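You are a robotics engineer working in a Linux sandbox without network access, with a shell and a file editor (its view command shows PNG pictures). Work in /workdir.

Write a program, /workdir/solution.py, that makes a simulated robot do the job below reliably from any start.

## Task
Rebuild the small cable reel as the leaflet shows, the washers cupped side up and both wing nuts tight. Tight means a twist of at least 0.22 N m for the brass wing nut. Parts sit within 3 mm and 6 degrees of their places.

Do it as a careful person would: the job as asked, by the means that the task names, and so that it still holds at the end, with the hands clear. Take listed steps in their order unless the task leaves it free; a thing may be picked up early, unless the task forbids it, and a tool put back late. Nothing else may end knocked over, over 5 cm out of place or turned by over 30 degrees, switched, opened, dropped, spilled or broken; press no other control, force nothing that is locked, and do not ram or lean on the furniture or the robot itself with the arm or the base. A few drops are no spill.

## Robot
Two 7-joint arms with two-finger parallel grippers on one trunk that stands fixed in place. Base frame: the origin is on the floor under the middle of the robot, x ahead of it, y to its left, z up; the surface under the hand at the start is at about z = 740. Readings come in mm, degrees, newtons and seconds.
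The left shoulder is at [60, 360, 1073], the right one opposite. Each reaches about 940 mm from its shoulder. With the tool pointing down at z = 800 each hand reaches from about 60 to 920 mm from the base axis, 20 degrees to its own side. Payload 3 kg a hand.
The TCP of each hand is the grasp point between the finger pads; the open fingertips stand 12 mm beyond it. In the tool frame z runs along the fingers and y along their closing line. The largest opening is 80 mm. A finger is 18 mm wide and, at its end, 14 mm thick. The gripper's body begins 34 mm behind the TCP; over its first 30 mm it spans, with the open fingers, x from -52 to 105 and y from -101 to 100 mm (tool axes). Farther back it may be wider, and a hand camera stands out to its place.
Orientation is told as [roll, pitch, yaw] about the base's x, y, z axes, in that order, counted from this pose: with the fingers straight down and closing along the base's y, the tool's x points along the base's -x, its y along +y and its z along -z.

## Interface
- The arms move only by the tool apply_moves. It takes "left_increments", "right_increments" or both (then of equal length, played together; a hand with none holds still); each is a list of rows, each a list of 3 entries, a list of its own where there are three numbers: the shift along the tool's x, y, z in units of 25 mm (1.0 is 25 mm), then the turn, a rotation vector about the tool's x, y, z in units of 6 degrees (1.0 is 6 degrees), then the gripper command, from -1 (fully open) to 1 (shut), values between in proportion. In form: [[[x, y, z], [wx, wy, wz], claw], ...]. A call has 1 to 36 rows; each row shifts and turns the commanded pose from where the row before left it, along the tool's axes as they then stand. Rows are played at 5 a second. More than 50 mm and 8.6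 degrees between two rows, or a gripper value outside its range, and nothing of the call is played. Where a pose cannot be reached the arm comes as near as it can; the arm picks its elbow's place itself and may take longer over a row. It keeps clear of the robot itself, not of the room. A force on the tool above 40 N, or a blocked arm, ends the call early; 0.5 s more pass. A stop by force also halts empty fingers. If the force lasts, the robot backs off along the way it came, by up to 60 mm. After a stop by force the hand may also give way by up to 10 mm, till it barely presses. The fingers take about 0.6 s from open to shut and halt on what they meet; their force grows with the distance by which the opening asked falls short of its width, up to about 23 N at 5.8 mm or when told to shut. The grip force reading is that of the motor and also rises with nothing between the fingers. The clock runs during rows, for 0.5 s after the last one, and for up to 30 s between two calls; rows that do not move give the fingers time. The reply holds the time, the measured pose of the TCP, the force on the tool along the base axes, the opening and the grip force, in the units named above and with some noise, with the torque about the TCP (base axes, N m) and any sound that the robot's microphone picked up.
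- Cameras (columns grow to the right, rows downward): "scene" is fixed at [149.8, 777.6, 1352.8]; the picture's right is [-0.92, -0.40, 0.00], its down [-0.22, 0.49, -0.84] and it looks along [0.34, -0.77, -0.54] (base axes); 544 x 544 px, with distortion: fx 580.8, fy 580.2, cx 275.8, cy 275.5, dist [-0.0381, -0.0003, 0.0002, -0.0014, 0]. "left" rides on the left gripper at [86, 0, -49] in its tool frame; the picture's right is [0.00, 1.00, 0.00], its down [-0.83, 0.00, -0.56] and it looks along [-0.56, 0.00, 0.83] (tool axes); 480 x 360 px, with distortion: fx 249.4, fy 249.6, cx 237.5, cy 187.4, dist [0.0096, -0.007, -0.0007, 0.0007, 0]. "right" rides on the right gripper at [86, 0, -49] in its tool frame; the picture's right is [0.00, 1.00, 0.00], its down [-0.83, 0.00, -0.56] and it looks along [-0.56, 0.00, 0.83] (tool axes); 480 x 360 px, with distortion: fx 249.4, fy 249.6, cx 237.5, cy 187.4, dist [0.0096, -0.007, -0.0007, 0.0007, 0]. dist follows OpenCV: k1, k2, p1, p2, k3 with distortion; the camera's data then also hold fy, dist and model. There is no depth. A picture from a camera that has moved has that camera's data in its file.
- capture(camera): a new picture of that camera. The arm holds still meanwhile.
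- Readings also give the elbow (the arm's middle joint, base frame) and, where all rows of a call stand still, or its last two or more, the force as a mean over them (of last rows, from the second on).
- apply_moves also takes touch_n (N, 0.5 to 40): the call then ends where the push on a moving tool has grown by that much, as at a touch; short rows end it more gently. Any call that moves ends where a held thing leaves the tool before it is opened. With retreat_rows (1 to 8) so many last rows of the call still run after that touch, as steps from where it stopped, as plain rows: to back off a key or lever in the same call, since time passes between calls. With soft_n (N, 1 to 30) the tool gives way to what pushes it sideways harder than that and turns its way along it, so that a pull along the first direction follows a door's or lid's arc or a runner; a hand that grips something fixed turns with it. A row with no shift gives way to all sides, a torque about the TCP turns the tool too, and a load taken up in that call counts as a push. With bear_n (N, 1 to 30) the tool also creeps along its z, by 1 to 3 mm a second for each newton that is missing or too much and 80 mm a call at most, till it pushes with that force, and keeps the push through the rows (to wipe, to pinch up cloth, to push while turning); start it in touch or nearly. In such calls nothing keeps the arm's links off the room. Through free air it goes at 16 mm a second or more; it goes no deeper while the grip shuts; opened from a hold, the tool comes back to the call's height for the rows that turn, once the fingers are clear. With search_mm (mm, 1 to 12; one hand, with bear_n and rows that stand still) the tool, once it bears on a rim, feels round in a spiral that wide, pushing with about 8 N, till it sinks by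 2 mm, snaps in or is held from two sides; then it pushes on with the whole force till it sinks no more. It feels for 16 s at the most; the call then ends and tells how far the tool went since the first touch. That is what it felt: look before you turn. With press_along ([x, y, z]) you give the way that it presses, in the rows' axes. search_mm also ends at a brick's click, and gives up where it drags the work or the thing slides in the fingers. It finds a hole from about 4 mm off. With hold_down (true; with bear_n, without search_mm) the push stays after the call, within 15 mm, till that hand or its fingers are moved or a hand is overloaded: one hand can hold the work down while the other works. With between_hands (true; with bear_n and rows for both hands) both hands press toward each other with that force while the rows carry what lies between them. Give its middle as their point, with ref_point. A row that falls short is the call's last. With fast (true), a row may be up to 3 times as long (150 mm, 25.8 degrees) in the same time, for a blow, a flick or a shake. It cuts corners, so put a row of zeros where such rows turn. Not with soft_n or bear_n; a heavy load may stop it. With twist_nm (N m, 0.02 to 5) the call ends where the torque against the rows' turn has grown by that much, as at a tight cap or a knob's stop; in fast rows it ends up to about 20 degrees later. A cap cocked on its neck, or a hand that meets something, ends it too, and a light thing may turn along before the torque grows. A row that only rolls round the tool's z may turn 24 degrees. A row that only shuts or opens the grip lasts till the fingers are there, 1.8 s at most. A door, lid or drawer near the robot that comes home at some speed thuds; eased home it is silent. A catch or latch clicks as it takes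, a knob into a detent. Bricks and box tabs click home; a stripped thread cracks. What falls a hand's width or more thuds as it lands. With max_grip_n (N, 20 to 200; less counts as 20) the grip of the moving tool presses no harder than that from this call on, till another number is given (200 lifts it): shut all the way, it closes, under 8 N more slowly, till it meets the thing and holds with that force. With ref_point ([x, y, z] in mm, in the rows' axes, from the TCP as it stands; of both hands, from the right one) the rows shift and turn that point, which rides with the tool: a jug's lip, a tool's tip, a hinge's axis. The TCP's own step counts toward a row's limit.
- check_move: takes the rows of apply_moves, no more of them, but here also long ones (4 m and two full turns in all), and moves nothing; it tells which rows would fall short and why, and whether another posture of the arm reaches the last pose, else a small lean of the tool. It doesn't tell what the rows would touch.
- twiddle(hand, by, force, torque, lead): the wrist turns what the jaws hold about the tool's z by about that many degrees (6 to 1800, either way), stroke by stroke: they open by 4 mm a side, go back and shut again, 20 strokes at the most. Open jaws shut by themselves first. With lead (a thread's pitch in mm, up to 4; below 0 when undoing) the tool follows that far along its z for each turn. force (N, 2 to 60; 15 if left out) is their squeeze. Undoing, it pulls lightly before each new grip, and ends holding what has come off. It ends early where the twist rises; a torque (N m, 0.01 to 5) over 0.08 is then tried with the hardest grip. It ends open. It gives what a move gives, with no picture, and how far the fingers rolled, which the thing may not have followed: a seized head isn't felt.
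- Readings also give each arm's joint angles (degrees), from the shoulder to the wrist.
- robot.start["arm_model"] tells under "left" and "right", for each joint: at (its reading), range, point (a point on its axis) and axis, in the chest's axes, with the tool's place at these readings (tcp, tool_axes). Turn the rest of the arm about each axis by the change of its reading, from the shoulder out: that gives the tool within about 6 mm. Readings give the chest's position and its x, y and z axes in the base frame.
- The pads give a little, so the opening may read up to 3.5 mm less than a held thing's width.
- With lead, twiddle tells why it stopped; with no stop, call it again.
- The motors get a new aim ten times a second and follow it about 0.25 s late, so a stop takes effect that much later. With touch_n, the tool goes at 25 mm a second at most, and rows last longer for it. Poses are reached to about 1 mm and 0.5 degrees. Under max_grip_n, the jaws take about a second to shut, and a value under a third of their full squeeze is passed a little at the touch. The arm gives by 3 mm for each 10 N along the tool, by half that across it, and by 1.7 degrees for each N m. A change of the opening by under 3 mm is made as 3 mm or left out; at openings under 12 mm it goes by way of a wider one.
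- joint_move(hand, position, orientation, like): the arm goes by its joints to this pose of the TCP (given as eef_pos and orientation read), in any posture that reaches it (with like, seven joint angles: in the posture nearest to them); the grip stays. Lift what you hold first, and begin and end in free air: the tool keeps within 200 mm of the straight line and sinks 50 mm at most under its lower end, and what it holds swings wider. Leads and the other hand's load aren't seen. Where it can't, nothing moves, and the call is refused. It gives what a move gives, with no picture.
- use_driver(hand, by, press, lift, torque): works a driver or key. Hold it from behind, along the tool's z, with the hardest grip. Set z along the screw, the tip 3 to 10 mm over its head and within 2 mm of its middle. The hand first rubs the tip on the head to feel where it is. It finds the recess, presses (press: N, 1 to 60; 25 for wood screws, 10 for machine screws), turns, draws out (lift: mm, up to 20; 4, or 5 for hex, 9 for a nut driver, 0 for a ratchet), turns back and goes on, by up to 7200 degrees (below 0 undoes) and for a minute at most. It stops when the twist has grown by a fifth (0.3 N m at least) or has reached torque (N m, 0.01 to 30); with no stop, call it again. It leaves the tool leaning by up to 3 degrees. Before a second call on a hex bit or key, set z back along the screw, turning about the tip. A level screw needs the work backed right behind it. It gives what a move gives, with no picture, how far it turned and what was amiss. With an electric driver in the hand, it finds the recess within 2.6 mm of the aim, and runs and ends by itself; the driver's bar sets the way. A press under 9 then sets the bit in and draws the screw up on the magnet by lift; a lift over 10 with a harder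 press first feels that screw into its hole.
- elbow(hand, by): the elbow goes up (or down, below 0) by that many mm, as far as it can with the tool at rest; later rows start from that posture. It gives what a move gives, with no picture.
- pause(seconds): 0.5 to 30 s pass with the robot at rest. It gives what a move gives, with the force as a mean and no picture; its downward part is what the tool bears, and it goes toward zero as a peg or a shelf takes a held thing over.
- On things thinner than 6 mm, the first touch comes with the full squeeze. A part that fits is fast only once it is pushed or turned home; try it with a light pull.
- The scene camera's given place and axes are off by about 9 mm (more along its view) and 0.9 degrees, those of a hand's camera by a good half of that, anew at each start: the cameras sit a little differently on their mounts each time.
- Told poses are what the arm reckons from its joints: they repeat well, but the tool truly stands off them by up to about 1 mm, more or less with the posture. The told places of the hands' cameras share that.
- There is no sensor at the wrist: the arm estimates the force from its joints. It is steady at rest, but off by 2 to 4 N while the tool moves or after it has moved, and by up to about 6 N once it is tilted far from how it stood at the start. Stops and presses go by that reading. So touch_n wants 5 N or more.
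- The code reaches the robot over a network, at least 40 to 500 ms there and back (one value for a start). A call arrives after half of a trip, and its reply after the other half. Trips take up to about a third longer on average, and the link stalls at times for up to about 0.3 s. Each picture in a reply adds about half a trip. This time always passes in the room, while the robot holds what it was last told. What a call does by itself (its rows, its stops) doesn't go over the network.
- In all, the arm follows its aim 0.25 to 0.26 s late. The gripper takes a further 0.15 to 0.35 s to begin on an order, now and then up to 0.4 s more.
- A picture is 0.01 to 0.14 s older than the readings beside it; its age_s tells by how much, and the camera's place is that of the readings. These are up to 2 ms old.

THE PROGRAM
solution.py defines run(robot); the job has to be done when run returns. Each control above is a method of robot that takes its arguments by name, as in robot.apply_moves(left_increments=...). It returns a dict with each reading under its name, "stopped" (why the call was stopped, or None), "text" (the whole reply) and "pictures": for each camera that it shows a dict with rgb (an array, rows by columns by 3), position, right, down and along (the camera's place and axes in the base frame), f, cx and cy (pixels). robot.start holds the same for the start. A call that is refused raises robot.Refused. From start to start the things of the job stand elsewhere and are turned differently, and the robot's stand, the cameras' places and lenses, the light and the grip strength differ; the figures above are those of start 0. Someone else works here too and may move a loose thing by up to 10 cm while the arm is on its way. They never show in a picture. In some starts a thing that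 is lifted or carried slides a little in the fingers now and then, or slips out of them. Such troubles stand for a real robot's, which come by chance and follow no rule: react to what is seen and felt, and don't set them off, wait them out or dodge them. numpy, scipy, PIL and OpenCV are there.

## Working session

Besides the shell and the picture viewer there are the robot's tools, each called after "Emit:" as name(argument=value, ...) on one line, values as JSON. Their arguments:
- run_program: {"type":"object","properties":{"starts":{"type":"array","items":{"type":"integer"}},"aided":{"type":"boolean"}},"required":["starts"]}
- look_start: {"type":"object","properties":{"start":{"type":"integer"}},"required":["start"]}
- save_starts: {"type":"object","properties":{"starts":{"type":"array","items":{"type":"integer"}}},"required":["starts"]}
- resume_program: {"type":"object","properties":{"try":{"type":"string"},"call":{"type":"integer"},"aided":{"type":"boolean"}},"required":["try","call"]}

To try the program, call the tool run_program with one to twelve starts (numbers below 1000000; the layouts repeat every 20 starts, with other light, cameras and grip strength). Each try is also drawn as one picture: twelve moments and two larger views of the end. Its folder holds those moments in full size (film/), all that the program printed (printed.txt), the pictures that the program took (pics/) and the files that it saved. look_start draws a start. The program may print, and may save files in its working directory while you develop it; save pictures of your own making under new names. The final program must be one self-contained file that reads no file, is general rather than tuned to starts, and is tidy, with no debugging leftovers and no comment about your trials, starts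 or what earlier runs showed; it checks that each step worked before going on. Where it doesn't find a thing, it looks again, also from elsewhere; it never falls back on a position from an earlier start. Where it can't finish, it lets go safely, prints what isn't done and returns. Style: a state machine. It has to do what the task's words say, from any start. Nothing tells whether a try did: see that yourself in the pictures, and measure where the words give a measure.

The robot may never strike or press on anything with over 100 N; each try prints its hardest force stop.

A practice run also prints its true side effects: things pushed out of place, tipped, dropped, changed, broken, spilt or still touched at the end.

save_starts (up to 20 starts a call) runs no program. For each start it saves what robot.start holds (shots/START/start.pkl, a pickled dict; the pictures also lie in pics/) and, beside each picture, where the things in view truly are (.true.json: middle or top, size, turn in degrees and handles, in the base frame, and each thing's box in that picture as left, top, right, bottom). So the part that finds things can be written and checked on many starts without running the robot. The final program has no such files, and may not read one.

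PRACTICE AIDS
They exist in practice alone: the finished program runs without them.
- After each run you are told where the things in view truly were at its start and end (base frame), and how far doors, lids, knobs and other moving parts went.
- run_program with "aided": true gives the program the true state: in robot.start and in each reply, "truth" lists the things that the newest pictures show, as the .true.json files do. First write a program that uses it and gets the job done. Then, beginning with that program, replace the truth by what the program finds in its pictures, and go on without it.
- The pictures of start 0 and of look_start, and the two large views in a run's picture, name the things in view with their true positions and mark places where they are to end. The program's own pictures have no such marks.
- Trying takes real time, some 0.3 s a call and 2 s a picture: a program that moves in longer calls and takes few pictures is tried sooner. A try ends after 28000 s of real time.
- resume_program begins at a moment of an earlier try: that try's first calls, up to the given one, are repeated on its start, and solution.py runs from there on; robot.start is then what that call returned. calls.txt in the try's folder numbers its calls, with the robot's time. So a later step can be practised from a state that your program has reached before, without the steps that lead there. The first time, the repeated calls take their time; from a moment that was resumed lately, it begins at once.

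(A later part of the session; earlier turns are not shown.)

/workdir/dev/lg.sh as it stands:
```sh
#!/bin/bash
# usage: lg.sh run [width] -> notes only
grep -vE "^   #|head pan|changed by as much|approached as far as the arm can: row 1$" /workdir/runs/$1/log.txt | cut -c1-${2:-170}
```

```bash
cd /workdir; cat src/a_motion.py
```

```text
"""Rebuilds the small cable reel: six staves, top flange, two washers, two wing nuts."""
import itertools
import math
from contextlib import suppress
from copy import copy
from functools import partial

import cv2
import numpy as np
from scipy.ndimage import map_coordinates
from scipy.spatial.transform import Rotation

UP = np.array([0.0, 0.0, 1.0])
TOOL_DOWN = np.diag([-1.0, 1.0, -1.0])
CAMERA_PLACE = np.array([86.0, 0.0, -49.0])
CAMERA_AXIS = np.array([-0.562, 0.0, 0.827])
CAMERA_SLANT = 34.2
SHOULDER = {"left": np.array([60.0, 360.0, 1073.0]), "right": np.array([60.0, -360.0, 1073.0])}
FINGERTIP, FINGER_WIDTH = 12.0, 18.0
WRIST_BEHIND, WRIST_ASIDE, WRIST_RADIUS = 207.0, 88.0, 80.0
UPPER_ARM, FOREARM, ELBOW_OFFSET = 326.0, 393.0, 82.0
LEAST_STRETCH, EASY_STRETCH = 235.0, 690.0


class Trouble(Exception):
    """A step did not work out."""


def vec(*values):
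    return np.array(values, float)


def norm(v):
    return float(np.linalg.norm(v))


def wrap(angle, period=360.0):
    return (angle + period / 2) % period - period / 2


def heading(v):
    return math.degrees(math.atan2(v[1], v[0]))


def toward(angle):
    return vec(math.cos(math.radians(angle)), math.sin(math.radians(angle)), 0.0)


def turn(roll=0.0, pitch=0.0, yaw=0.0):
    return Rotation.from_euler("xyz", [roll, pitch, yaw], degrees=True).as_matrix()


def spin(rotvec):
    return Rotation.from_rotvec(rotvec, degrees=True).as_matrix()


def rotvec_of(matrix):
    return Rotation.from_matrix(matrix).as_rotvec(degrees=True)


def tool_axes(angles):
    return turn(*angles) @ TOOL_DOWN


def angles_of(axes, near_yaw):
    angles = Rotation.from_matrix(axes @ TOOL_DOWN).as_euler("xyz", degrees=True)
    angles[2] = near_yaw + wrap(angles[2] - near_yaw)
    return angles


def at_height(p, z):
    return vec(p[0], p[1], z)


def off_segment(p, a, b):
    """How far p is from the line between a and b."""
    part = np.clip((p - a) @ (b - a) / ((b - a) @ (b - a)), 0.0, 1.0)
    return norm(p - a - part * (b - a))


class Link:
    """The robot and its newest readings."""

    def __init__(self, robot):
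        self.robot = robot
        self.reading = dict(robot.start)
        self.stopped = None

    def call(self, name, **arguments):
        try:
            reply = getattr(self.robot, name)(**arguments)
        except self.robot.Refused as refusal:
            reply = {"stopped": f"refused: {refusal}", "text": ""}
        self.reading.update(reply)
        self.stopped = reply["stopped"]
        return reply

    def move(self, rows, **options):
        """Plays the rows of one hand or both; True if all of them ran and the last was reached."""
        for first in range(0, max(map(len, rows.values())), 36):
            reply = self.call("apply_moves", **{f"{hand.side}_increments": own[first:first + 36] for hand, own in rows.items()}, **options)
            if self.stopped:
                break
        if not self.stopped and "out of reach" in reply["text"] and any(hand.is_short for hand in rows):
            self.stopped = "out of reach"
        for hand in rows if self.stopped else ():
            hand.sync()
        return not self.stopped


class Hand:
    """One arm. Keeps the commanded pose; its yaw counts on past a full turn, as the wrist does."""

    def __init__(self, link, side):
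        self.link, self.side = link, side
        self.camera_fix, self.colour_cast = np.zeros(6), np.zeros(3, np.float32)
        self.claw = -1.0
        self.sync()
        self.mount = self.tool.inverse() @ camera_pose(link.reading["pictures"][side])

    def read(self, name):
        return np.array(self.link.reading[f"{self.side}_{name}"], float)

    @property
    def gap(self):
        return float(self.read("finger_gap"))

    @property
    def true_pos(self):
        return self.read("eef_pos")

    @property
    def true_axes(self):
        return tool_axes(self.read("orientation"))

    @property
    def tool(self):
        return Pose(self.true_pos, self.true_axes)

    @property
    def aim(self):
        return Pose(self.pos, self.axes)

    @property
    def axes(self):
        return tool_axes(self.angles)

    def bearing(self, p):
        return heading(np.asarray(p) - SHOULDER[self.side])

    def wrist_yaw(self):
        sign = 1 if self.side == "left" else -1
        return self.bearing(self.true_pos) + sign * self.read("joint angles")[6]

    def easy_yaw(self, p):
        """The yaw at which the wrist is in the middle of its range, with the tool at p."""
        return self.bearing(p) + (-45.0 if self.side == "left" else 45.0)

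    def steep_yaw(self, p):
        """A yaw at which the camera can look straight down on p: for a far place it has to be on the far side of the hand."""
        if norm((p - SHOULDER[self.side])[:2]) < 500.0:
            return self.bearing(p)
        return self.bearing(p) + (-160.0 if self.side == "left" else 160.0)

    def wrist(self, pose):
        """Where the wrist is, seen from the shoulder, with the tool in this pose."""
        along = pose.axes[:, 2]
        arm = pose.pos - WRIST_BEHIND * along - SHOULDER[self.side]
        aside = arm - (arm @ along) * along
        return arm - WRIST_ASIDE * aside / max(norm(aside), 1e-6)

    def stretch(self, pose):
        return norm(self.wrist(pose))

    def elbow_ahead(self, pose):
        """How far the raised elbow is ahead of the shoulder with the tool in this pose."""
        span = self.stretch(pose)
        opening = math.acos(np.clip((UPPER_ARM ** 2 + span ** 2 - FOREARM ** 2) / (2 * UPPER_ARM * span), -1.0, 1.0))
        return UPPER_ARM * math.cos(math.asin(self.wrist(pose)[2] / span) + opening)

    def swings_wide(self, pose):
        """Whether the right elbow, wound as the arm now is, would stand out toward the wall with the tool in this pose."""
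        bearing, ahead = heading(self.wrist(pose)), self.elbow_ahead(pose)
        wound = np.clip(self.read("joint angles")[0] - (heading(self.wrist(self.aim)) + bearing) / 2, 0.0, 75.0)
        aside = min(0.0, ahead - ELBOW_OFFSET) * math.tan(math.radians(wound))
        return self.side == "right" and aside < -20.0 and (ahead * toward(bearing) + aside * toward(bearing + 90))[1] < -70.0

    def angles_for(self, pose):
        return angles_of(pose.axes, self.easy_yaw(pose.pos))

    def strain(self, *poses):
        """How awkward the worst of these tool poses is; above 100 it is hardly in reach."""
        costs = []
        for pose in poses:
            twist = abs(self.angles_for(pose)[2] - self.easy_yaw(pose.pos))
            outward = math.degrees(math.asin(pose.axes[:, 2] @ toward(self.bearing(pose.pos))))
            wrist_bend = max(0.0, 0.14 * (norm((pose.pos - SHOULDER[self.side])[:2]) - 330.0))
            stretch = max(0.0, self.stretch(pose) - 665.0)
            costs.append(2.0 * stretch + 15.0 * max(0.0, stretch - 40.0) + 0.02 * twist + 10.0 * max(0.0, twist - 143.0) + max(0.0, outward - wrist_bend))
        return max(costs)

    @property
    def is_short(self):
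        return norm(self.true_pos - self.pos) > 3.0 or norm(rotvec_of(self.true_axes.T @ self.axes)) > 2.0

    def sync(self):
        self.pos, self.angles = self.true_pos, angles_of(self.true_axes, self.wrist_yaw())

    def row_to(self, pos, angles):
        """The row that leads to this pose, which becomes the commanded one."""
        axes = self.axes
        row = [list(axes.T @ (pos - self.pos) / 25.0), list(rotvec_of(axes.T @ tool_axes(angles)) / 6.0), self.claw]
        self.pos, self.angles = np.array(pos, float), np.array(angles, float)
        return row

    def rows_to(self, pos=None, angles=None, step=40.0, count=None):
        p0, a0 = self.pos, self.angles
        shift = np.zeros(3) if pos is None else np.asarray(pos, float) - p0
        swing = np.zeros(3) if angles is None else np.asarray(angles, float) - a0
        if count is None:
            count = max(1, math.ceil(norm(shift) / step), math.ceil((abs(swing[0]) + norm(swing[1:])) / 8.3))
        return [self.row_to(p0 + shift * k / count, a0 + swing * k / count) for k in range(1, count + 1)]

    def still(self, count=1):
        return [[[0.0, 0.0, 0.0], [0.0, 0.0, 0.0], self.claw] for _ in range(count)]

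    def play(self, rows, **options):
        return self.link.move({self: rows}, **options)

    def rows_through(self, poses, step=40.0):
        return [row for pose in poses for row in self.rows_to(pose.pos, self.angles_for(pose), step)]

    def go(self, *poses, step=40.0):
        """Goes through free air by way of these poses."""
        if not self.play(self.rows_through(poses, step) + self.still(2)):
            raise Trouble(f"the {self.side} hand did not get through: {self.link.stopped}")

    def reaches(self, *poses):
        """Whether the arm would get through these poses; nothing moves."""
        before = self.pos, self.angles
        rows = [row for pose in poses for row in self.rows_to(pose.pos, self.angles_for(pose), count=36 // len(poses))]
        self.pos, self.angles = before
        reply = self.link.call("check_move", **{f"{self.side}_increments": rows})
        dbg("  check", reply["text"][:200])
        return not any("fall short" in key for key in reply)

    def led(self, pose):
        """The pose to ask for so as to get to this one, if the arm goes on lagging as it does now."""
        return Pose(pose.pos + self.pos - self.true_pos, self.axes @ self.true_axes.T @ pose.axes)

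    def steer(self, pose, step=10.0):
        self.go(self.led(pose), step=step)

    def feel(self, pose, step=4.0, force=8.0):
        """Goes slowly to the pose; False if it meets something on the way. The felt force may jump, so a stop far short of it has to come twice."""
        for _ in range(2):
            gap = self.gap
            arrived = self.play(self.rows_through([self.led(pose)], step), touch_n=force)
            if arrived or norm(self.true_pos - pose.pos) < 5.0 or abs(self.gap - gap) > 3.0:
                break
        return arrived

    def column(self, foot, head):
        """Easy poses on the way up from the foot to the head."""
        count = math.ceil((head.pos[2] - foot.pos[2] - 5.0) / 40.0)
        return [self.pushed_out(foot.shifted((head.pos - foot.pos) * k / count)) for k in range(1, count + 1)]

    def rise(self, height, step=40.0):
        self.go(*self.column(self.aim, self.drawn_in(self.aim.at(height))), step=step)

    def travel(self, pose, height):
        """Goes up to the height, across, and down to the pose."""
        is_wound = self.side == "right" and abs(self.read("joint angles")[2]) > 55.0
        if self.swings_wide(pose) or (is_wound and not self.is_close(pose.pos)):
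            self.unwind(pose)
            height = max(height, self.pos[2])
        self.go(*self.column(self.aim, self.aim.at(height)), *reversed(self.column(pose, self.drawn_in(pose.at(height)))), pose)
        self.raise_elbow()

    def is_close(self, p):
        """Whether the arm has to fold up tight for this place."""
        return norm((p - SHOULDER[self.side])[:2]) < 370.0

    def raise_elbow(self):
        """An elbow that has swung far to one side may meet the robot's trunk or a wall."""
        elbow = self.read("elbow") - SHOULDER[self.side]
        leftward = np.cross(toward(self.bearing(self.tool.backed(WRIST_BEHIND).pos)), elbow)[2]
        inward = leftward if self.side == "right" else -leftward
        if inward < -50.0 or (inward > 110.0 and not self.is_close(self.pos)):
            self.link.call("elbow", hand=self.side, by=200)

    def unwind(self, goal):
        """Folding up winds the first and third joints against each other, after which the elbow swings wide; turns them back."""
        self.rise(CLEAR_HEIGHT + 30.0)
        bearing, yaw = self.bearing(goal.pos), self.angles_for(goal)[2]
        station = at_height(SHOULDER[self.side] + 550.0 * toward(bearing), CLEAR_HEIGHT + 90.0)
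        like = [bearing, 7.0, 0.0, 122.0, 0.0, 51.0, bearing - yaw]
        self.link.call("joint_move", hand=self.side, position=list(station), orientation=[0.0, 0.0, wrap(yaw)], like=like)
        self.sync()

    def pushed_out(self, pose):
        """The pose, shifted away from the shoulder if the right arm would have to fold up tight; low down it is shifted less."""
        for _ in range(int(pose.pos[2] - TABLE - 90.0) // 4 if self.side == "right" else 0):
            if self.stretch(pose) > LEAST_STRETCH and self.elbow_ahead(pose) > -30.0 and not self.swings_wide(pose):
                break
            pose = pose.shifted(5.0 * toward(self.bearing(pose.pos)))
        return pose

    def drawn_in(self, pose):
        """The pose, shifted toward the shoulder if it is too far away."""
        while self.stretch(pose) > EASY_STRETCH:
            pose = pose.shifted(-5.0 * toward(self.bearing(pose.pos)))
        return pose

    def set_gap(self, gap):
        self.claw = float(np.clip(1.0 - gap / 40.0, -1.0, 1.0))

    def open_to(self, gap):
        self.set_gap(gap)
        self.play(self.still())

    def look(self):
        picture = self.link.call("capture", camera=self.side)["pictures"][self.side]
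        return View(picture, self)

    def viewpoint(self, target, distance, yaw, slant):
        """The pose from which the camera sees the target from that far, slanting that much from straight down.

        If that is too far from the shoulder or too near, the view leans toward it or away.
        """
        poses = []
        for lean in sorted(range(-16, 31, 2), key=abs):
            axes = spin(lean * np.cross(toward(self.bearing(target)), UP)) @ tool_axes((0.0, CAMERA_SLANT - slant, yaw))
            poses.append(Pose(target - axes @ (distance * CAMERA_AXIS + CAMERA_PLACE), axes))
        return self.drawn_in(min(poses, key=lambda pose: max(0.0, LEAST_STRETCH - self.stretch(pose), self.stretch(pose) - EASY_STRETCH)))

    def look_at(self, target, distance, yaw, slant, height=None):
        pose = self.viewpoint(target, distance, yaw, slant)
        self.travel(pose, pose.pos[2] if height is None else height)
        return self.look()


class Pair:
    """Both open hands at opposite sides of a flange's rim; they move as if the flange were between them."""

    def __init__(self, hands, grips, flange, spread, half_turn):
        self.hands, self.grips, self.half_turn = hands, grips, half_turn
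        self.link = hands[0].link
        self.aim, self.spread = flange, spread

    def tools(self, flange, spread):
        apart = spread * toward(heading(self.grips[0].pos - self.grips[1].pos))
        return [flange @ self.grips[0].shifted(apart), flange @ self.grips[1].shifted(-apart)]

    def middle(self, places):
        """Where the flange is with the tools at these places."""
        tools = [tool.pos for tool in self.tools(self.aim, self.spread)]
        swing = wrap(heading(places[0] - places[1]) - heading(tools[0] - tools[1]))
        return self.aim.shifted(np.mean(places, 0) - np.mean(tools, 0)).turned(swing)

    @property
    def flange(self):
        return self.middle([hand.true_pos for hand in self.hands])

    @property
    def squeeze(self):
        """By how much each hand is kept from coming nearer to the other."""
        left, right = self.hands
        return (norm(left.true_pos - right.true_pos) - norm(left.pos - right.pos)) / 2

    def led(self, flange):
        """The pose to ask for so as to get the flange there, if the arms go on lagging as they do now."""
        return flange.shifted(self.aim.pos - self.flange.pos).turned(wrap(self.aim.yaw - self.flange.yaw))

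    def carry(self, *flanges, spread=None, step=15.0, **options):
        """True if the hands got there."""
        rows = {hand: [] for hand in self.hands}
        for flange in flanges:
            shift, swing = flange.pos - self.aim.pos, wrap(flange.yaw - self.aim.yaw)
            widen = 0.0 if spread is None else spread - self.spread
            count = max(1, math.ceil(max(norm(shift), abs(widen), 3.0 * abs(swing)) / step))
            for part in np.arange(1, count + 1) / count:
                between = Pose(self.aim.pos + part * shift, yaw=self.aim.yaw + part * swing)
                for hand, tool in zip(self.hands, self.tools(between, self.spread + part * widen)):
                    rows[hand].append(hand.row_to(tool.pos, angles_of(tool.axes, hand.angles[2])))
            self.aim, self.spread = flange, self.spread + widen
        if not self.link.move({hand: own + hand.still(2) for hand, own in rows.items()}, **options):
            self.aim = self.flange
        return not self.link.stopped

    def go(self, *flanges, **options):
        if not self.carry(*flanges, **options):
            raise Trouble(f"the hands did not get through: {self.link.stopped}")
```

```bash
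cd /workdir; cat src/e_staves.py
```

```text
    # ------------------------------------------------------------ staves

    def find_rack(self):
        self.left.set_gap(80)
        for x, y in ([self.rack.pos[:2]] if self.rack else []) + RACK_LOOKOUTS:
            middle = vec(x, y, self.base.pos[2] - BASE_HEIGHT + BOARD_HEIGHT)
            view = self.left.look_at(middle, 400, 0, 20)
            rack = find_board(view, middle, 300.0)
            if rack and norm(rack.pos - middle) > 90.0:
                view = self.left.look_at(rack.pos, 400, 0, 20)
                rack = find_board(view, rack.pos, 300.0)
            if rack and rack.pos[1] > self.base.pos[1]:
                self.rack = rack
                self.stock = [k for k, place in enumerate(rack_poses(rack)) if is_taken(view, place)]
                dbg("rack", self.rack.pos, self.rack.yaw, self.stock, self.filled)
                return "take_stave" if len(self.stock) + len(self.filled) >= 6 else "find_stave"
        raise Trouble("the stave board is not to be seen")

    def check_staves(self):
        self.back_off(self.left)
        view = self.locate_reel(self.left)
        if self.held:
            errand, self.errand = self.errand, "rack_stave"
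            return errand
        self.filled = [k for k in range(6) if is_taken(view, slot_pose(self.base, k), bolt_blocks(self.base))]
        dbg("  filled", self.filled)
        return "take_top" if len(self.filled) == 6 else "find_rack"

    @property
    def next_slot(self):
        return slot_pose(self.base, min(set(range(6)) - set(self.filled)))

    def reel_blocks(self):
        return bolt_blocks(self.base) + [b for k in self.filled for b in stave_blocks(slot_pose(self.base, k))]

    def plan_stave(self, stave):
        """The stave's pose, turned as suits best, and the tool's pose on it."""
        plans = []
        for yaw, bother in ((180, 0), (0, 12)):
            for pitch in (0, -8, 8, -15, 15):
                place = (0, 0, STAVE_BODY + 15.0) if pitch else (4.5, 0, STAVE_BODY)
                grip = Pose(place, tool_axes((0, pitch, yaw)))
                for turned in (stave, stave.turned(180)):
                    ends = [end @ grip for end in (turned, self.next_slot)]
                    cost = bother + 1.5 * abs(pitch) + sum(self.left.strain(end, end.raised(STAVE_LIFT)) for end in ends)
                    plans.append((cost + 0.03 * abs(wrap((turned @ grip).yaw - 180)), turned, grip))
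        return min(plans, key=lambda plan: plan[0])[1:]

    def take_stave(self):
        hand, places = self.left, rack_poses(self.rack)
        number = min(self.stock, key=lambda k: norm(places[k].pos - self.base.pos))
        stave, grip = self.plan_stave(places[number])
        width = TENON_WIDTH if grip.pos[2] > STAVE_BODY + 5 else STAVE_WIDTH
        hand.set_gap(width + 9)
        hand.travel((stave @ grip).raised(50), CLEAR_HEIGHT)
        others = [b for k in self.stock if k != number for b in stave_blocks(places[k])]
        seen, share = fit(Stave(True), [hand.look()], stave, (3, 3, 0.7, 0, 0, 0.5), (8, 4, 2, 1.5), others)
        dbg("  stave seen", stave.into(seen.pos), round(wrap(seen.yaw - stave.yaw), 2), round(share, 2))
        if share < 0.45:
            raise Trouble("the stave is not where it was")
        hand.steer((seen @ grip).raised(26))
        if not hand.feel(seen @ grip, 5.0):
            raise Trouble("the fingers met something beside the stave")
        self.grip(hand, seen, width, "set_stave")
        self.stock.remove(number)
        hand.go(hand.aim.raised(16), step=8)
        return "set_stave"

    def sight_base(self, view):
        model = Flange([k for k in range(6) if k not in self.filled])
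        base, share = fit(model, [view], self.base, (6, 6, 0.5, 0, 0, 4), (5, 3, 2, 1.5), self.reel_blocks() + stave_blocks(view.tool @ self.held))
        dbg("  base seen", base.pos - self.base.pos, round(base.yaw - self.base.yaw, 2), round(share, 2))
        if share < 0.5:
            raise Trouble("the reel is not where it was")
        self.base = base

    def set_stave(self):
        hand, number = self.left, min(set(range(6)) - set(self.filled))

        def seat(rise):
            return self.next_slot.raised(rise) @ self.held.inverse()

        hand.travel(seat(STAVE_LIFT), seat(STAVE_LIFT).pos[2])
        for rise in (TENON_LENGTH + 16, TENON_LENGTH + 9):
            view = hand.look()
            self.sight_base(view)
            self.sight_held(view, Stave(False), (0.5, 0.5, 2, 0.2, 0.3, 0.2), 0.3, self.reel_blocks())
            hand.go(seat(0).at(hand.pos[2]), seat(rise), step=25)
        self.slip_over(hand, seat, TENON_LENGTH + 7.0, TENON_LENGTH - 3.0, -4.0, 10.0)
        dbg("  short", hand.true_pos[2] - seat(0).pos[2])
        self.release(hand, 8.0)
        hand.go(hand.aim.raised(60), step=20)
        seen, share = fit(Stave(True), [hand.look()], self.next_slot, (2, 2, 3, 2, 2, 3), (4, 2, 1.5))
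        dbg("  placed seen", self.next_slot.into(seen.pos), rotvec_of(self.next_slot.axes.T @ seen.axes), round(share, 2))
        if share < 0.4 or norm(seen.pos - self.next_slot.pos) > 4.0:
            raise Trouble("the stave does not stand in its slot")
        self.filled.append(number)
        return "take_stave" if self.stock and len(self.filled) < 6 else "check_staves"

    # ------------------------------------------------------------ a stave that has fallen

    def standing_blocks(self):
        return self.reel_blocks() + [b for k in self.stock for b in stave_blocks(rack_poses(self.rack)[k])]

    def views_around(self, point, distance):
        hand = self.left
        stations = ((hand.steep_yaw(point), 8), (hand.bearing(point) - 80, 25), (hand.bearing(point) + 10, 25))
        return [hand.look_at(point, distance, yaw, slant, max(hand.pos[2], CLEAR_HEIGHT)) for yaw, slant in stations]

    def find_stave(self):
        relief, blocks = self.relief(), self.standing_blocks()
        for part in (0.5, 1.3, -0.3):
            middle = at_height(self.base.pos + part * (self.rack.pos - self.base.pos), BOARD_FACE)
            views = self.views_around(middle, 420)
            for postures in (RESTING, LEANING):
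                guesses = [(*fit_loose_stave(views, [guess], blocks), score) for guess, score in stave_guesses(views, relief, middle, 290.0, postures, blocks)]
                for stave, share, score in sorted(guesses, key=lambda guess: -guess[1] - guess[2])[:2]:
                    dbg("  fallen?", stave.pos, stave.tilt, share, score)
                    if share + score > 0.72:
                        self.fallen, share = fit_loose_stave(self.views_around(stave.pos, 250), settled(stave), blocks)
                        dbg("  fallen", self.fallen.pos, self.fallen.tilt, share, relief.above(self.fallen.out(STAVE_POINTS)))
                        if share > 0.55:
                            return "fetch_stave"
        if self.stock:
            return "take_stave"
        raise Trouble("a stave is missing")

    def rack_plans(self, held, width, relief, upright):
        """Ways to put the stave on the rack with the hand on it like this: cost, and the stave's pose there.

        It is stood in a free slot or else laid on a rail of the empty rack, where the hand gets at it better.
        """
        slots = [rack_poses(self.rack)[k].turned(flip) for k in set(range(6)) - set(self.stock) for flip in (0, 180)]
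        for seat in slots if upright else [self.rack @ bed for bed in RACK_BEDS if not self.stock]:
            tool = seat @ held.inverse()
            if tool.tilt > 100 and relief.room(tool, width, width + 14) > 3.0 and tool.backed(WRIST_BEHIND).pos[0] < self.rack.pos[0] + 120.0:
                yield self.left.strain(tool, tool.at(TURNING_HEIGHT)) + 0.2 * (180 - tool.tilt) + 0.05 * (not upright) * (seat.pos[0] - seat.pos[1]), seat

    def fetch_plans(self, upright):
        """Ways to take the fallen stave such that it can be put on the rack: cost, tool pose, the stave's pose, width, and seat."""
        relief = self.relief()
        pitches, places = (range(-76, 77, 4), (28.0, 14.0)) if upright else (range(-100, 101, 10), (0.0, 14.0, 28.0))
        for flip, side, pitch, place in itertools.product((0, 180), range(0, 360, 90), pitches, places):
            stave = Pose(self.fallen.pos, self.fallen.axes @ turn(roll=flip))
            tips = stave @ Pose((0, 0, place), tool_axes((0, pitch, side)))
            width, lean = STAVE_THICKNESS if side % 180 else STAVE_WIDTH, 180 - tips.tilt
            depth = next((d for d in (3, 1.5, 0, -1.5) if lean < 42 and relief.room(tips.backed(FINGERTIP - d), width, width + 10) > 0.5), None)
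            if depth is not None:
                tool, stave = tips.backed(FINGERTIP - depth), stave @ STAVE_MIDDLE.inverse()
                bother = self.left.strain(tool) + 0.3 * lean - 3 * depth + 0.2 * abs(place - places[0]) + 5 * (side % 180 > 0)
                for cost, seat in self.rack_plans(tool.inverse() @ stave, width, relief, upright):
                    yield cost + bother, tool, stave, width, seat

    def fetch_stave(self):
        hand = self.left
        plans = (plan for upright in (True, False) for plan in sorted(self.fetch_plans(upright), key=lambda plan: plan[0])[:24:2])
        for _, tool, stave, width, seat in plans:
            put = seat @ stave.inverse() @ tool
            if hand.reaches(hand.drawn_in(tool.at(TURNING_HEIGHT)), tool, *(hand.drawn_in(pose.at(TURNING_HEIGHT)) for pose in (tool, put)), put):
                break
        else:
            return "take_stave" if self.stock and norm(self.fallen.pos - self.base.pos) > FLANGE_RADIUS + 30.0 else "drag_stave"
        dbg("  fetch", _, tool.pos, hand.angles_for(tool), width, put.pos, hand.angles_for(put))
        hand.set_gap(width + 10)
        hand.travel(tool.raised(40), TURNING_HEIGHT)
        hand.steer(tool.raised(30))
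        hand.feel(tool, 3.0, 6.0)
        dbg("  down", hand.true_pos - tool.pos)
        if hand.true_pos[2] > tool.pos[2] + 6.0:
            raise Trouble("the fingers met something beside the stave")
        self.grip(hand, stave, width, "rack_stave")
        hand.go(hand.aim.raised(30), step=10)
        return "rack_stave"

    def rack_stave(self):
        hand, relief = self.left, self.relief()
        plans = (plan for upright in (True, False) for plan in sorted(self.rack_plans(self.held, self.width, relief, upright), key=lambda plan: plan[0]))
        for _, place in plans:
            put = place @ self.held.inverse()
            if hand.reaches(hand.aim.at(TURNING_HEIGHT), hand.drawn_in(put.at(TURNING_HEIGHT)), put):
                break
        else:
            raise Trouble("the stave cannot be put on the rack")
        hand.travel(put.raised(TENON_LENGTH + 22), TURNING_HEIGHT)
        view = hand.look()
        guesses = [(view.tool @ self.held @ STAVE_MIDDLE).shifted(slide * way) for slide, way in ((0, UP), (-5, UP), (5, view.tool.axes[:, 2]))]
        seen, share = best_fit(LooseStave(2.0), [view], guesses, (2, 2, 2, 2, 2, 2), (8, 4, 2, 1.5))
        dbg("  held seen", guesses[0].into(seen.pos), rotvec_of(guesses[0].axes.T @ seen.axes), share)
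        if share > 0.45:
            self.held = view.tool.inverse() @ seen @ STAVE_MIDDLE.inverse()
        self.slip_over(hand, lambda rise: place.raised(rise) @ self.held.inverse(), TENON_LENGTH + 7.0, TENON_LENGTH - 5.0, -1.0, 8.0, 2.0)
        self.release(hand, 14.0)
        hand.go(hand.aim.raised(40), step=10)
        hand.rise(TURNING_HEIGHT)
        return "find_rack"

    def drag_stave(self):
        """Draws a stave that cannot be taken as it lies, by the fingertips, to where it has more room."""
        hand, relief = self.left, self.relief()
        points = self.fallen.out(STAVE_POINTS)
        grips = [Pose(self.fallen.pos + 11 * UP, tool_axes((0, 0, heading(self.fallen.axes[:, 2]) + flip))) for flip in (0, 180)]

        def promise(way):
            fall = relief.above(points + way)
            room = max(relief.room(grip.shifted(way - fall * UP), STAVE_WIDTH, STAVE_WIDTH + 10) for grip in grips)
            return 3 * relief.freedom(points + UP, way) + min(2.0, room) - 0.01 * norm(way) - 0.01 * norm((self.fallen.pos + way - self.rack.pos)[:2])

        way = max((length * toward(angle) for length in (35.0, 70.0, 110.0) for angle in range(0, 360, 15)), key=promise)
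        spot = at_height(self.fallen.pos, self.fallen.pos[2] + (STAVE_HALVES / np.maximum(np.abs(self.fallen.axes[2]), 1e-3)).min() + FINGERTIP)
        tools = [Pose(spot, tool_axes((0, 0, hand.easy_yaw(spot) + yaw))) for yaw in range(-120, 121, 20)]
        tool = max(tools, key=lambda tool: min(5.0, *(relief.room(tool.shifted(part * way), 0.0) for part in (0, 0.5, 1))) - 0.1 * hand.strain(tool))
        dbg("  drag", way, tool.pos, relief.room(tool, 0.0))
        hand.set_gap(0)
        hand.travel(tool.raised(max(20.0, 10.0 - relief.room(tool, 0.0))), TURNING_HEIGHT)
        hand.feel(tool.raised(-10), 3.0, 6.0)
        hand.go(Pose(hand.true_pos - 3.0 * UP, tool.axes))
        hand.feel(hand.tool.shifted(way), 5.0, 15.0)
        return "check_staves"
```

```bash
cd /workdir; grep -n "stopped in row.*force on\|TROUBLE" runs/048_start55/log.txt | cut -c1-260; awk '/#68[4-9] |#69[0-4] /{p=1} /#695 /{p=0} p' runs/048_start55/log.txt | cut -c1-200 | head -40
```

```text
104:      >> stopped in row 15 (left hand): the force on the tool changed by as much as was asked; the commanded pose now lies on the row's line, as far along as the tool got
132:      >> stopped in row 15 (left hand): the force on the tool changed by as much as was asked; the commanded pose now lies on the row's line, as far along as the tool got
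160:      >> stopped in row 15 (left hand): the force on the tool changed by as much as was asked; the commanded pose now lies on the row's line, as far along as the tool got
188:      >> stopped in row 15 (left hand): the force on the tool changed by as much as was asked; the commanded pose now lies on the row's line, as far along as the tool got
312:      >> stopped in row 3 (right hand): the force on the tool changed by as much as was asked; the commanded pose now lies on the row's line, as far along as the tool got
314:      >> stopped in row 3 (right hand): the force on the tool changed by as much as was asked; the commanded pose now lies on the row's line, as far along as the tool got
319:      >> stopped in row 4 (right hand): the force on the tool changed by as much as was asked; the commanded pose now lies on the row's line, as far along as the tool got
321:      >> stopped in row 3 (right hand): the force on the tool changed by as much as was asked; the commanded pose now lies on the row's line, as far along as the tool got
326:      >> stopped in row 3 (right hand): the force on the tool changed by as much as was asked; the commanded pose now lies on the row's line, as far along as the tool got
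328:      >> stopped in row 4 (right hand): the force on the tool changed by as much as was asked; the commanded pose now lies on the row's line, as far along as the tool got
811:      >> stopped in row 1 (right hand): the force on the tool passed its limit at 70 N (the readings are from after the stop); the commanded pose is now the measured one
812:TROUBLE take_nut the fingers are 18 mm apart, not 10 mm
840:      >> stopped in row 11 (right hand): the force on the tool changed by as much as was asked; the commanded pose now lies on the row's line, as far along as the tool got
884:      >> stopped in row 14 (right hand): the force on the tool changed by as much as was asked; the commanded pose now lies on the row's line, as far along as the tool got
1171:      >> stopped in row 3 (right hand): the force on the tool passed its limit at 40 N (the readings are from after the stop); the commanded pose is now the measured one
1172:TROUBLE run_down the right hand did not get through: stopped in row 3 (right hand): the force on the tool passed its limit at 40 N (the readings are from after the stop); the commanded pose is now the measured one
   #684 capture right
  swing [ 0.14 -0.2   0.15] -0.11 0.92
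   #685 t1423.1 apply r n3 p[447.5,22.9,868.4] o[0.1,0.4,-126.3] F[-3.1,-4.8,18.9] T[-0.1,-0.02,-0.14] g13.7/42.1 j[16,20,28,128,-16,34,-178] e[219,-273,1345] 
  twist 8 -0.07 [-2.9 -5.   1.5] 1.5
   #686 t1424.7 apply r n3 p[447.6,22.8,868.4] o[-0.1,0.3,-134.3] F[0.2,0.1,14.4] T[-0.09,-0.08,-0.01] g13.7/42.7 j[18,20,26,128,-15,34,-170] e[218,-272,1345] 
  twist 8 0.07 [ 0.4 -0.1 -3. ] 1.5
   #687 t1426.2 apply r n3 p[447.6,22.8,868.3] o[-0.2,0.3,-142.1] F[-0.6,-1.1,17.3] T[-0.04,-0.22,-0.08] g13.7/42.3 j[19,20,25,128,-14,34,-163] e[216,-270,1345] 
  twist 8 -0.0 [-0.4 -1.3 -0.1] 1.4
   #688 t1427.8 apply r n3 p[447.7,22.8,868.3] o[-0.3,0.3,-150.2] F[-0.6,-0.6,15.9] T[0.12,-0.1,0.02] g13.7/41.8 j[20,20,24,128,-14,34,-156] e[214,-268,1346] 
  twist 8 0.1 [-0.4 -0.8 -1.5] 1.4
   #689 t1429.4 apply r n3 p[447.7,22.7,868.3] o[-0.3,0.3,-158.1] F[-0.5,0.1,19.0] T[-0.22,-0.05,-0.12] g13.7/42.3 j[21,19,23,128,-13,34,-148] e[213,-266,1346] 
  twist 8 -0.04 [-0.3 -0.1  1.6] 1.4
   #690 t1431.0 apply r n3 p[447.8,22.6,868.2] o[-0.3,0.2,-165.9] F[-0.6,-0.6,15.7] T[-0.08,0.04,-0.04] g13.7/42.1 j[25,19,19,128,-11,34,-142] e[208,-262,1347] 
  twist 8 0.04 [-0.4 -0.8 -1.7] 1.3
   #691 t1432.7 apply r n3 p[447.8,22.6,868.2] o[-0.4,0.2,-174.0] F[-1.9,-1.1,18.0] T[-0.01,0.0,-0.09] g13.7/42.4 j[26,19,18,128,-10,34,-134] e[207,-260,1347] 
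  twist 8 -0.01 [-1.7 -1.3  0.6] 1.3
   #692 t1434.1 apply r n3 p[447.8,22.5,868.2] o[-0.3,0.0,-179.8] F[-1.9,0.1,-0.7] T[0.01,-0.26,-0.05] g13.7/41.8 j[27,19,17,128,-10,34,-129] e[206,-259,1347] 
      >> stopped in row 3 (right hand): the force on the tool passed its limit at 40 N (the readings are from after the stop); the commanded pose is now the measured one
TROUBLE run_down the right hand did not get through: stopped in row 3 (right hand): the force on the tool passed its limit at 40 N (the readings are from after the stop); the commanded pose is now the
STATE check_small_parts after call 692
   #693 t1435.8 apply r n3 p[447.8,22.5,868.2] o[-0.3,0.0,-179.9] F[-1.2,0.1,-0.9] T[-0.01,-0.24,-0.07] g13.7/41.7 j[27,19,17,128,-10,34,-129] e[206,-259,1347] 
   #694 t1437.2 apply r n1 p[447.8,22.4,868.2] o[-0.3,0.0,-179.9] F[-1.1,-0.2,-1.0] T[-0.02,-0.2,-0.05] g27.7/0.1 j[27,19,17,128,-10,34,-129] e[206,-259,1347] 
```

```bash
cd /workdir; awk '/#68[2-9] /{p=1} /#692 /{p=0} p' runs/048_start49/log.txt | cut -c1-200 | head -40
```

```text
   #682 t1122.6 apply r n3 p[394.5,19.1,868.3] o[0.1,-0.6,58.7] F[-2.2,1.1,18.9] T[-0.06,0.1,0.04] g13.9/36.6 j[31,13,17,137,-7,30,-5] e[176,-262,1362] 
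  twist 8 0.03 [-1.3  1.3  1.2] 0.4
   #683 t1123.8 apply r n3 p[394.5,19.1,868.3] o[0.1,-0.6,50.7] F[-0.6,2.0,17.3] T[-0.22,0.07,-0.02] g13.9/37.0 j[32,13,16,137,-7,30,2] e[174,-261,1363] 
  twist 8 -0.03 [ 0.3  2.2 -0.4] 0.4
   #684 t1125.0 apply r n3 p[394.4,19.1,868.3] o[0.2,-0.6,42.7] F[-1.0,1.9,16.1] T[-0.27,0.1,-0.01] g13.9/37.3 j[34,13,14,137,-6,30,10] e[173,-260,1363] 
  twist 8 -0.02 [-0.1  2.1 -1.6] 0.4
   #685 t1126.2 apply r n3 p[394.4,19.2,868.2] o[0.2,-0.6,34.7] F[-2.2,0.9,17.7] T[-0.17,0.08,-0.03] g13.9/37.4 j[35,13,13,137,-6,30,18] e[172,-259,1363] 
  twist 8 -0.04 [-1.3  1.1  0. ] 0.3
   #686 t1127.4 apply r n3 p[394.4,19.4,868.0] o[0.2,-0.6,26.4] F[-1.5,-1.8,17.4] T[-0.14,0.0,0.08] g13.9/37.7 j[36,13,12,137,-5,30,26] e[171,-258,1363] 
  twist 8 0.07 [-0.6 -1.6 -0.3] 0.1
   #687 t1128.5 apply r n3 p[394.4,19.5,868.0] o[0.3,-0.6,18.7] F[-3.1,2.9,16.0] T[-0.42,-0.08,0.13] g13.9/37.3 j[37,13,11,137,-5,30,33] e[170,-257,1363] 
  twist 8 0.12 [-2.2  3.1 -1.7] 0.1
   #688 t1129.7 apply r n3 p[394.4,19.5,867.9] o[0.3,-0.5,10.4] F[-4.2,-0.2,18.6] T[-0.23,-0.28,0.09] g13.9/37.0 j[39,13,10,137,-4,30,41] e[168,-256,1363] 
  twist 8 0.08 [-3.3  0.   0.9] 0.0
   #689 t1130.7 apply r n3 p[394.3,19.4,868.0] o[0.3,-0.5,10.5] F[-2.2,2.6,-0.4] T[-0.22,-0.14,0.04] g13.9/36.7 j[38,13,10,137,-4,30,41] e[168,-256,1363] 
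      >> stopped in row 2 (right hand): the force on the tool passed its limit at 40 N (the readings are from after the stop); the commanded pose is now the measured one
TROUBLE run_down the right hand did not get through: stopped in row 2 (right hand): the force on the tool passed its limit at 40 N (the readings are from after the stop); the commanded pose is now the
STATE check_small_parts after call 689
   #690 t1131.8 apply r n3 p[394.3,19.4,868.0] o[0.3,-0.4,10.5] F[-2.2,2.4,-0.5] T[-0.23,-0.15,0.04] g13.9/37.6 j[39,13,10,137,-4,30,41] e[168,-256,1363] 
   #691 t1133.0 apply r n1 p[394.3,19.3,868.0] o[0.3,-0.4,10.5] F[-2.3,1.6,-0.3] T[-0.09,-0.23,0.13] g27.9/0.1 j[39,13,10,137,-4,30,41] e[168,-256,1363] 
```

```bash
cd /workdir; sed -n 788,846p runs/048_start55/log.txt | cut -c1-200
```

```text
   #461 t945.6 apply r n13 p[461.6,-41.9,938.0] o[0.1,4.2,127.5] F[2.0,-0.1,1.1] T[0.05,0.21,-0.14] g53.2/0.1 j[25,5,15,134,-8,42,-82] e[150,-296,1380] 
   #462 capture right
  reel seen [-0.07 -0.18 -0.1 ] 0.04 0.97
  nut on bolt [  0.08   0.45 -15.67] 1.24 -4.62 69.17 0.063342445
STATE find_nut after call 462
   #463 t950.8 apply r n17 p[411.3,-297.3,989.5] o[0.2,19.3,10.3] F[0.1,0.0,0.0] T[0.04,0.09,-0.1] g53.2/0.0 j[11,-15,-1,146,0,69,0] e[56,-362,1400] 
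   #464 capture right
  board [ 461.06 -296.75  749.  ] -7.03 0.94
  nuts [array([ 369.67, -404.46,  747.13])]
STATE take_nut after call 464
   #465 t955.4 apply r n13 p[376.1,-406.2,818.1] o[0.2,4.2,-8.3] F[0.5,-0.1,0.0] T[-0.07,0.1,0.05] g53.2/0.0 j[2,0,-10,167,1,17,-1] e[143,-372,1389] 
   #466 capture right
   #467 t959.9 apply r n14 p[373.1,-398.3,818.2] o[2.3,4.0,81.8] F[0.9,-0.1,-0.9] T[0.09,0.14,-0.05] g53.2/0.1 j[1,0,-10,169,-17,14,-74] e[140,-373,1389] 
   #468 capture right
  nut found [(array([ 369.33, -404.57,  747.76]), 88, 81)] 0.044066813
  nut grip 102.32 [ 378.94 -390.8   761.17] 0.0 10.04 3.0 lay_nut
   #469 t964.1 apply r n10 p[378.9,-391.4,789.5] o[0.2,-0.2,28.9] F[0.7,-0.4,0.0] T[-0.06,0.12,-0.03] g19.0/0.1 j[0,8,-3,168,11,4,-43] e[186,-364,1374] 
   #470 capture right
  nut seen [ 0.67  0.49 -0.64] 0.03506882
   #471 t966.5 apply r n3 p[379.7,-390.3,780.0] o[0.0,0.2,28.8] F[0.9,-0.2,-0.8] T[0.18,0.19,-0.08] g19.0/0.0 j[1,11,-3,167,12,2,-42] e[200,-362,1368] 
   #472 t969.6 apply r n10 p[379.9,-390.4,761.3] o[-0.1,-0.2,28.8] F[2.3,0.2,2.0] T[0.03,0.12,-0.04] g19.0/0.0 j[-4,16,2,166,12,-2,-44] e[225,-369,1355] {'touch_n': 5.0}
  down [ 0.28 -0.13  0.13]
   #473 t971.0 apply r n1 p[379.8,-390.6,761.4] o[0.1,-0.2,28.8] F[1.7,0.0,0.7] T[-0.02,0.2,-0.01] g17.9/0.1 j[-4,16,2,166,12,-2,-44] e[225,-370,1355] 
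      >> stopped in row 1 (right hand): the force on the tool passed its limit at 70 N (the readings are from after the stop); the commanded pose is now the measured one
TROUBLE take_nut the fingers are 18 mm apart, not 10 mm
STATE check_small_parts after call 473
   #474 t973.6 apply r n3 p[379.5,-390.7,761.4] o[0.2,-0.1,28.8] F[1.0,0.0,1.5] T[0.06,0.27,-0.15] g9.5/41.8 j[-5,16,2,166,12,-2,-44] e[224,-370,1355] 
   #475 t975.4 apply r n1 p[379.5,-390.7,761.4] o[0.2,-0.1,28.8] F[1.0,0.0,1.6] T[0.05,0.28,-0.15] g23.6/0.0 j[-5,16,2,166,12,-2,-44] e[224,-370,1355] 
   #476 t980.8 apply r n21 p[449.0,-396.8,980.6] o[0.2,-0.1,28.8] F[-0.2,0.7,-1.3] T[-0.1,-0.02,-0.14] g23.6/0.0 j[5,-20,-11,154,-5,46,-31] e[30,-378,1398] 
   #477 t986.5 apply r n24 p[427.4,-24.4,1045.7] o[0.3,30.3,-158.8] F[1.3,-0.8,-0.4] T[-0.06,0.06,0.06] g80.2/0.1 j[42,-16,0,149,-32,21,-132] e[56,-364,1400] 
   #478 capture right
  reel located (array([ 0.24, -0.13,  0.26]), 0.012054516552723271)
  washer placed [-0.37 -0.36  1.53] 1.78 0.96
  on [0, 1] [0]
  nuts []
STATE find_nut after call 478
   #479 t993.8 apply r n26 p[411.0,-296.4,992.8] o[0.1,19.4,10.3] F[1.5,0.0,-0.4] T[0.08,0.1,-0.03] g80.2/0.1 j[9,-16,1,145,0,70,0] e[55,-359,1400] 
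   #480 capture right
  board [ 460.76 -296.82  749.  ] -7.02 0.99
  nuts [array([ 371.48, -405.73,  747.17])]
STATE take_nut after call 480
   #481 t998.2 apply r n12 p[377.9,-406.9,821.5] o[0.0,4.2,-8.4] F[0.2,0.3,0.4] T[-0.03,0.14,-0.09] g80.2/0.1 j[0,0,-8,167,0,17,0] e[140,-372,1389] 
   #482 capture right
   #483 t1002.8 apply r n14 p[374.6,-398.8,821.7] o[2.0,4.3,82.0] F[0.4,0.3,-1.1] T[-0.12,0.04,-0.08] g80.2/0.0 j[0,-1,-9,169,-18,15,-74] e[136,-373,1390] 
   #484 capture right
  nut found [(array([ 372.04, -405.75,  747.39]), 85, 90)] 0.03927532
  nut grip 101.46 [ 379.29 -390.75  761.34] 0.0 10.12 3.0 lay_nut
   #485 t1006.8 apply r n9 p[378.7,-390.7,792.6] o[0.1,0.1,37.5] F[0.0,-1.2,-0.8] T[0.18,-0.05,-0.02] g19.4/0.0 j[0,7,-4,168,6,5,-48] e[181,-365,1376] 
   #486 capture right
  nut seen [ 0.46  0.42 -0.33] 0.03567617
   #487 t1009.2 apply r n4 p[380.0,-390.4,780.7] o[0.1,0.1,37.5] F[-0.3,0.6,0.0] T[0.02,-0.03,0.08] g19.4/0.0 j[-2,10,-1,168,8,2,-49] e[198,-367,1369] 
   #488 t1012.6 apply r n11 p[379.9,-390.5,761.2] o[0.0,-0.3,38.0] F[0.3,0.6,-0.2] T[-0.03,0.09,-0.07] g19.4/0.0 j[-6,16,2,166,8,-2,-50] e[225,-373,1355] {'touch_n': 5.0}
      >> stopped in row 11 (right hand): the force on the tool changed by as much as was asked; the commanded pose now lies on the row's line, as far along as the tool got
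  down [ 0.12 -0.16 -0.14]
   #489 t1014.2 apply r n1 p[380.0,-390.5,761.2] o[0.0,-0.3,38.0] F[0.4,1.1,-0.7] T[-0.08,0.16,0.04] g9.5/41.8 j[-6,16,2,166,8,-2,-50] e[224,-373,1355] 
  gap 9.5
   #490 t1016.1 apply r n5 p[379.5,-390.2,786.2] o[0.0,-0.4,38.0] F[0.5,-0.2,-2.3] T[0.11,0.18,-0.19] g9.5/41.8 j[-3,9,-1,168,7,3,-49] e[191,-368,1372] 
STATE lay_nut after call 490
   #491 capture right
```

```bash
cd /workdir; dev/lg.sh 048_start58 140 | grep "nut on bolt" | tail -4; dev/lg.sh 048_start46 140 | grep -B6 -A14 "TROUBLE"; ls runs/048_start58/film | tail -3; python3 -c "
import cv2
im=cv2.imread('/workdir/runs/048_start58/film.png'); print(im.shape); h=im.shape[0]; cv2.imwrite('/workdir/m.png', cv2.resize(im[int(h*0.58):],None,fx=0.7,fy=0.7))"
```

```text
  nut on bolt [  0.33  -0.53 -15.06] 0.44 95.64 66.44 0.043918375
  nut on bolt [  0.61  -0.02 -15.37] 0.74 155.51 -53.61 0.043294583
  nut on bolt [  0.3   -0.75 -15.26] 0.4 90.78 61.8 0.050310843
  nut on bolt [  0.78  -0.19 -14.95] 0.8 151.87 -57.09 0.046698116
  washer grip 0.0 0.0 -111.85
  washer seen [ 370.43 -227.69  763.55] 0.65 1.0
  washer grip 0.0 0.0 -111.92
STATE set_washer after call 181
   NEW 182 cupped washer [ 369. -227.  786.] -90.0 0
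  held seen [ 0.33  1.06 -2.17] [ 0.44  0.63 -0.  ] 0.47
TROUBLE set_washer the washer is not to be seen in the fingers
STATE check_small_parts after call 182
  reel located (array([0.04, 0.35, 0.87]), -0.2194346195609569)
STATE set_washer after call 186
  held seen [-0.01 -0.99 -0.35] [ 1.44 -0.91 -0.  ] 0.88
  hollow [0.14, 0.27, 0.21, 0.16, 0.11, 0.09, 0.11, 0.21, 0.17, 0.12, 0.12]
  held seen [-0.11 -0.03  0.09] [-0.14 -0.18 -0.  ] 0.58
  reel seen [ 0.22 -0.15  0.61] 0.08 0.94
  off [ 0.39 -0.33  1.11]
  washer placed [ 0.56 -0.44  0.17] 0.64 0.8
STATE find_nut after call 195
  board [ 482.3  -309.92  749.  ] 0.14 0.95
  nuts [array([ 369.81, -335.51,  764.32]), array([ 388.28, -389.79,  756.2 ])]
STATE take_nut after call 197
  nut found [(array([ 370.26, -336.07,  761.27]), 1, -180)] 0.07598207
09_912s.png
10_1132s.png
11_1312s.png
(1000, 1280, 3)
```

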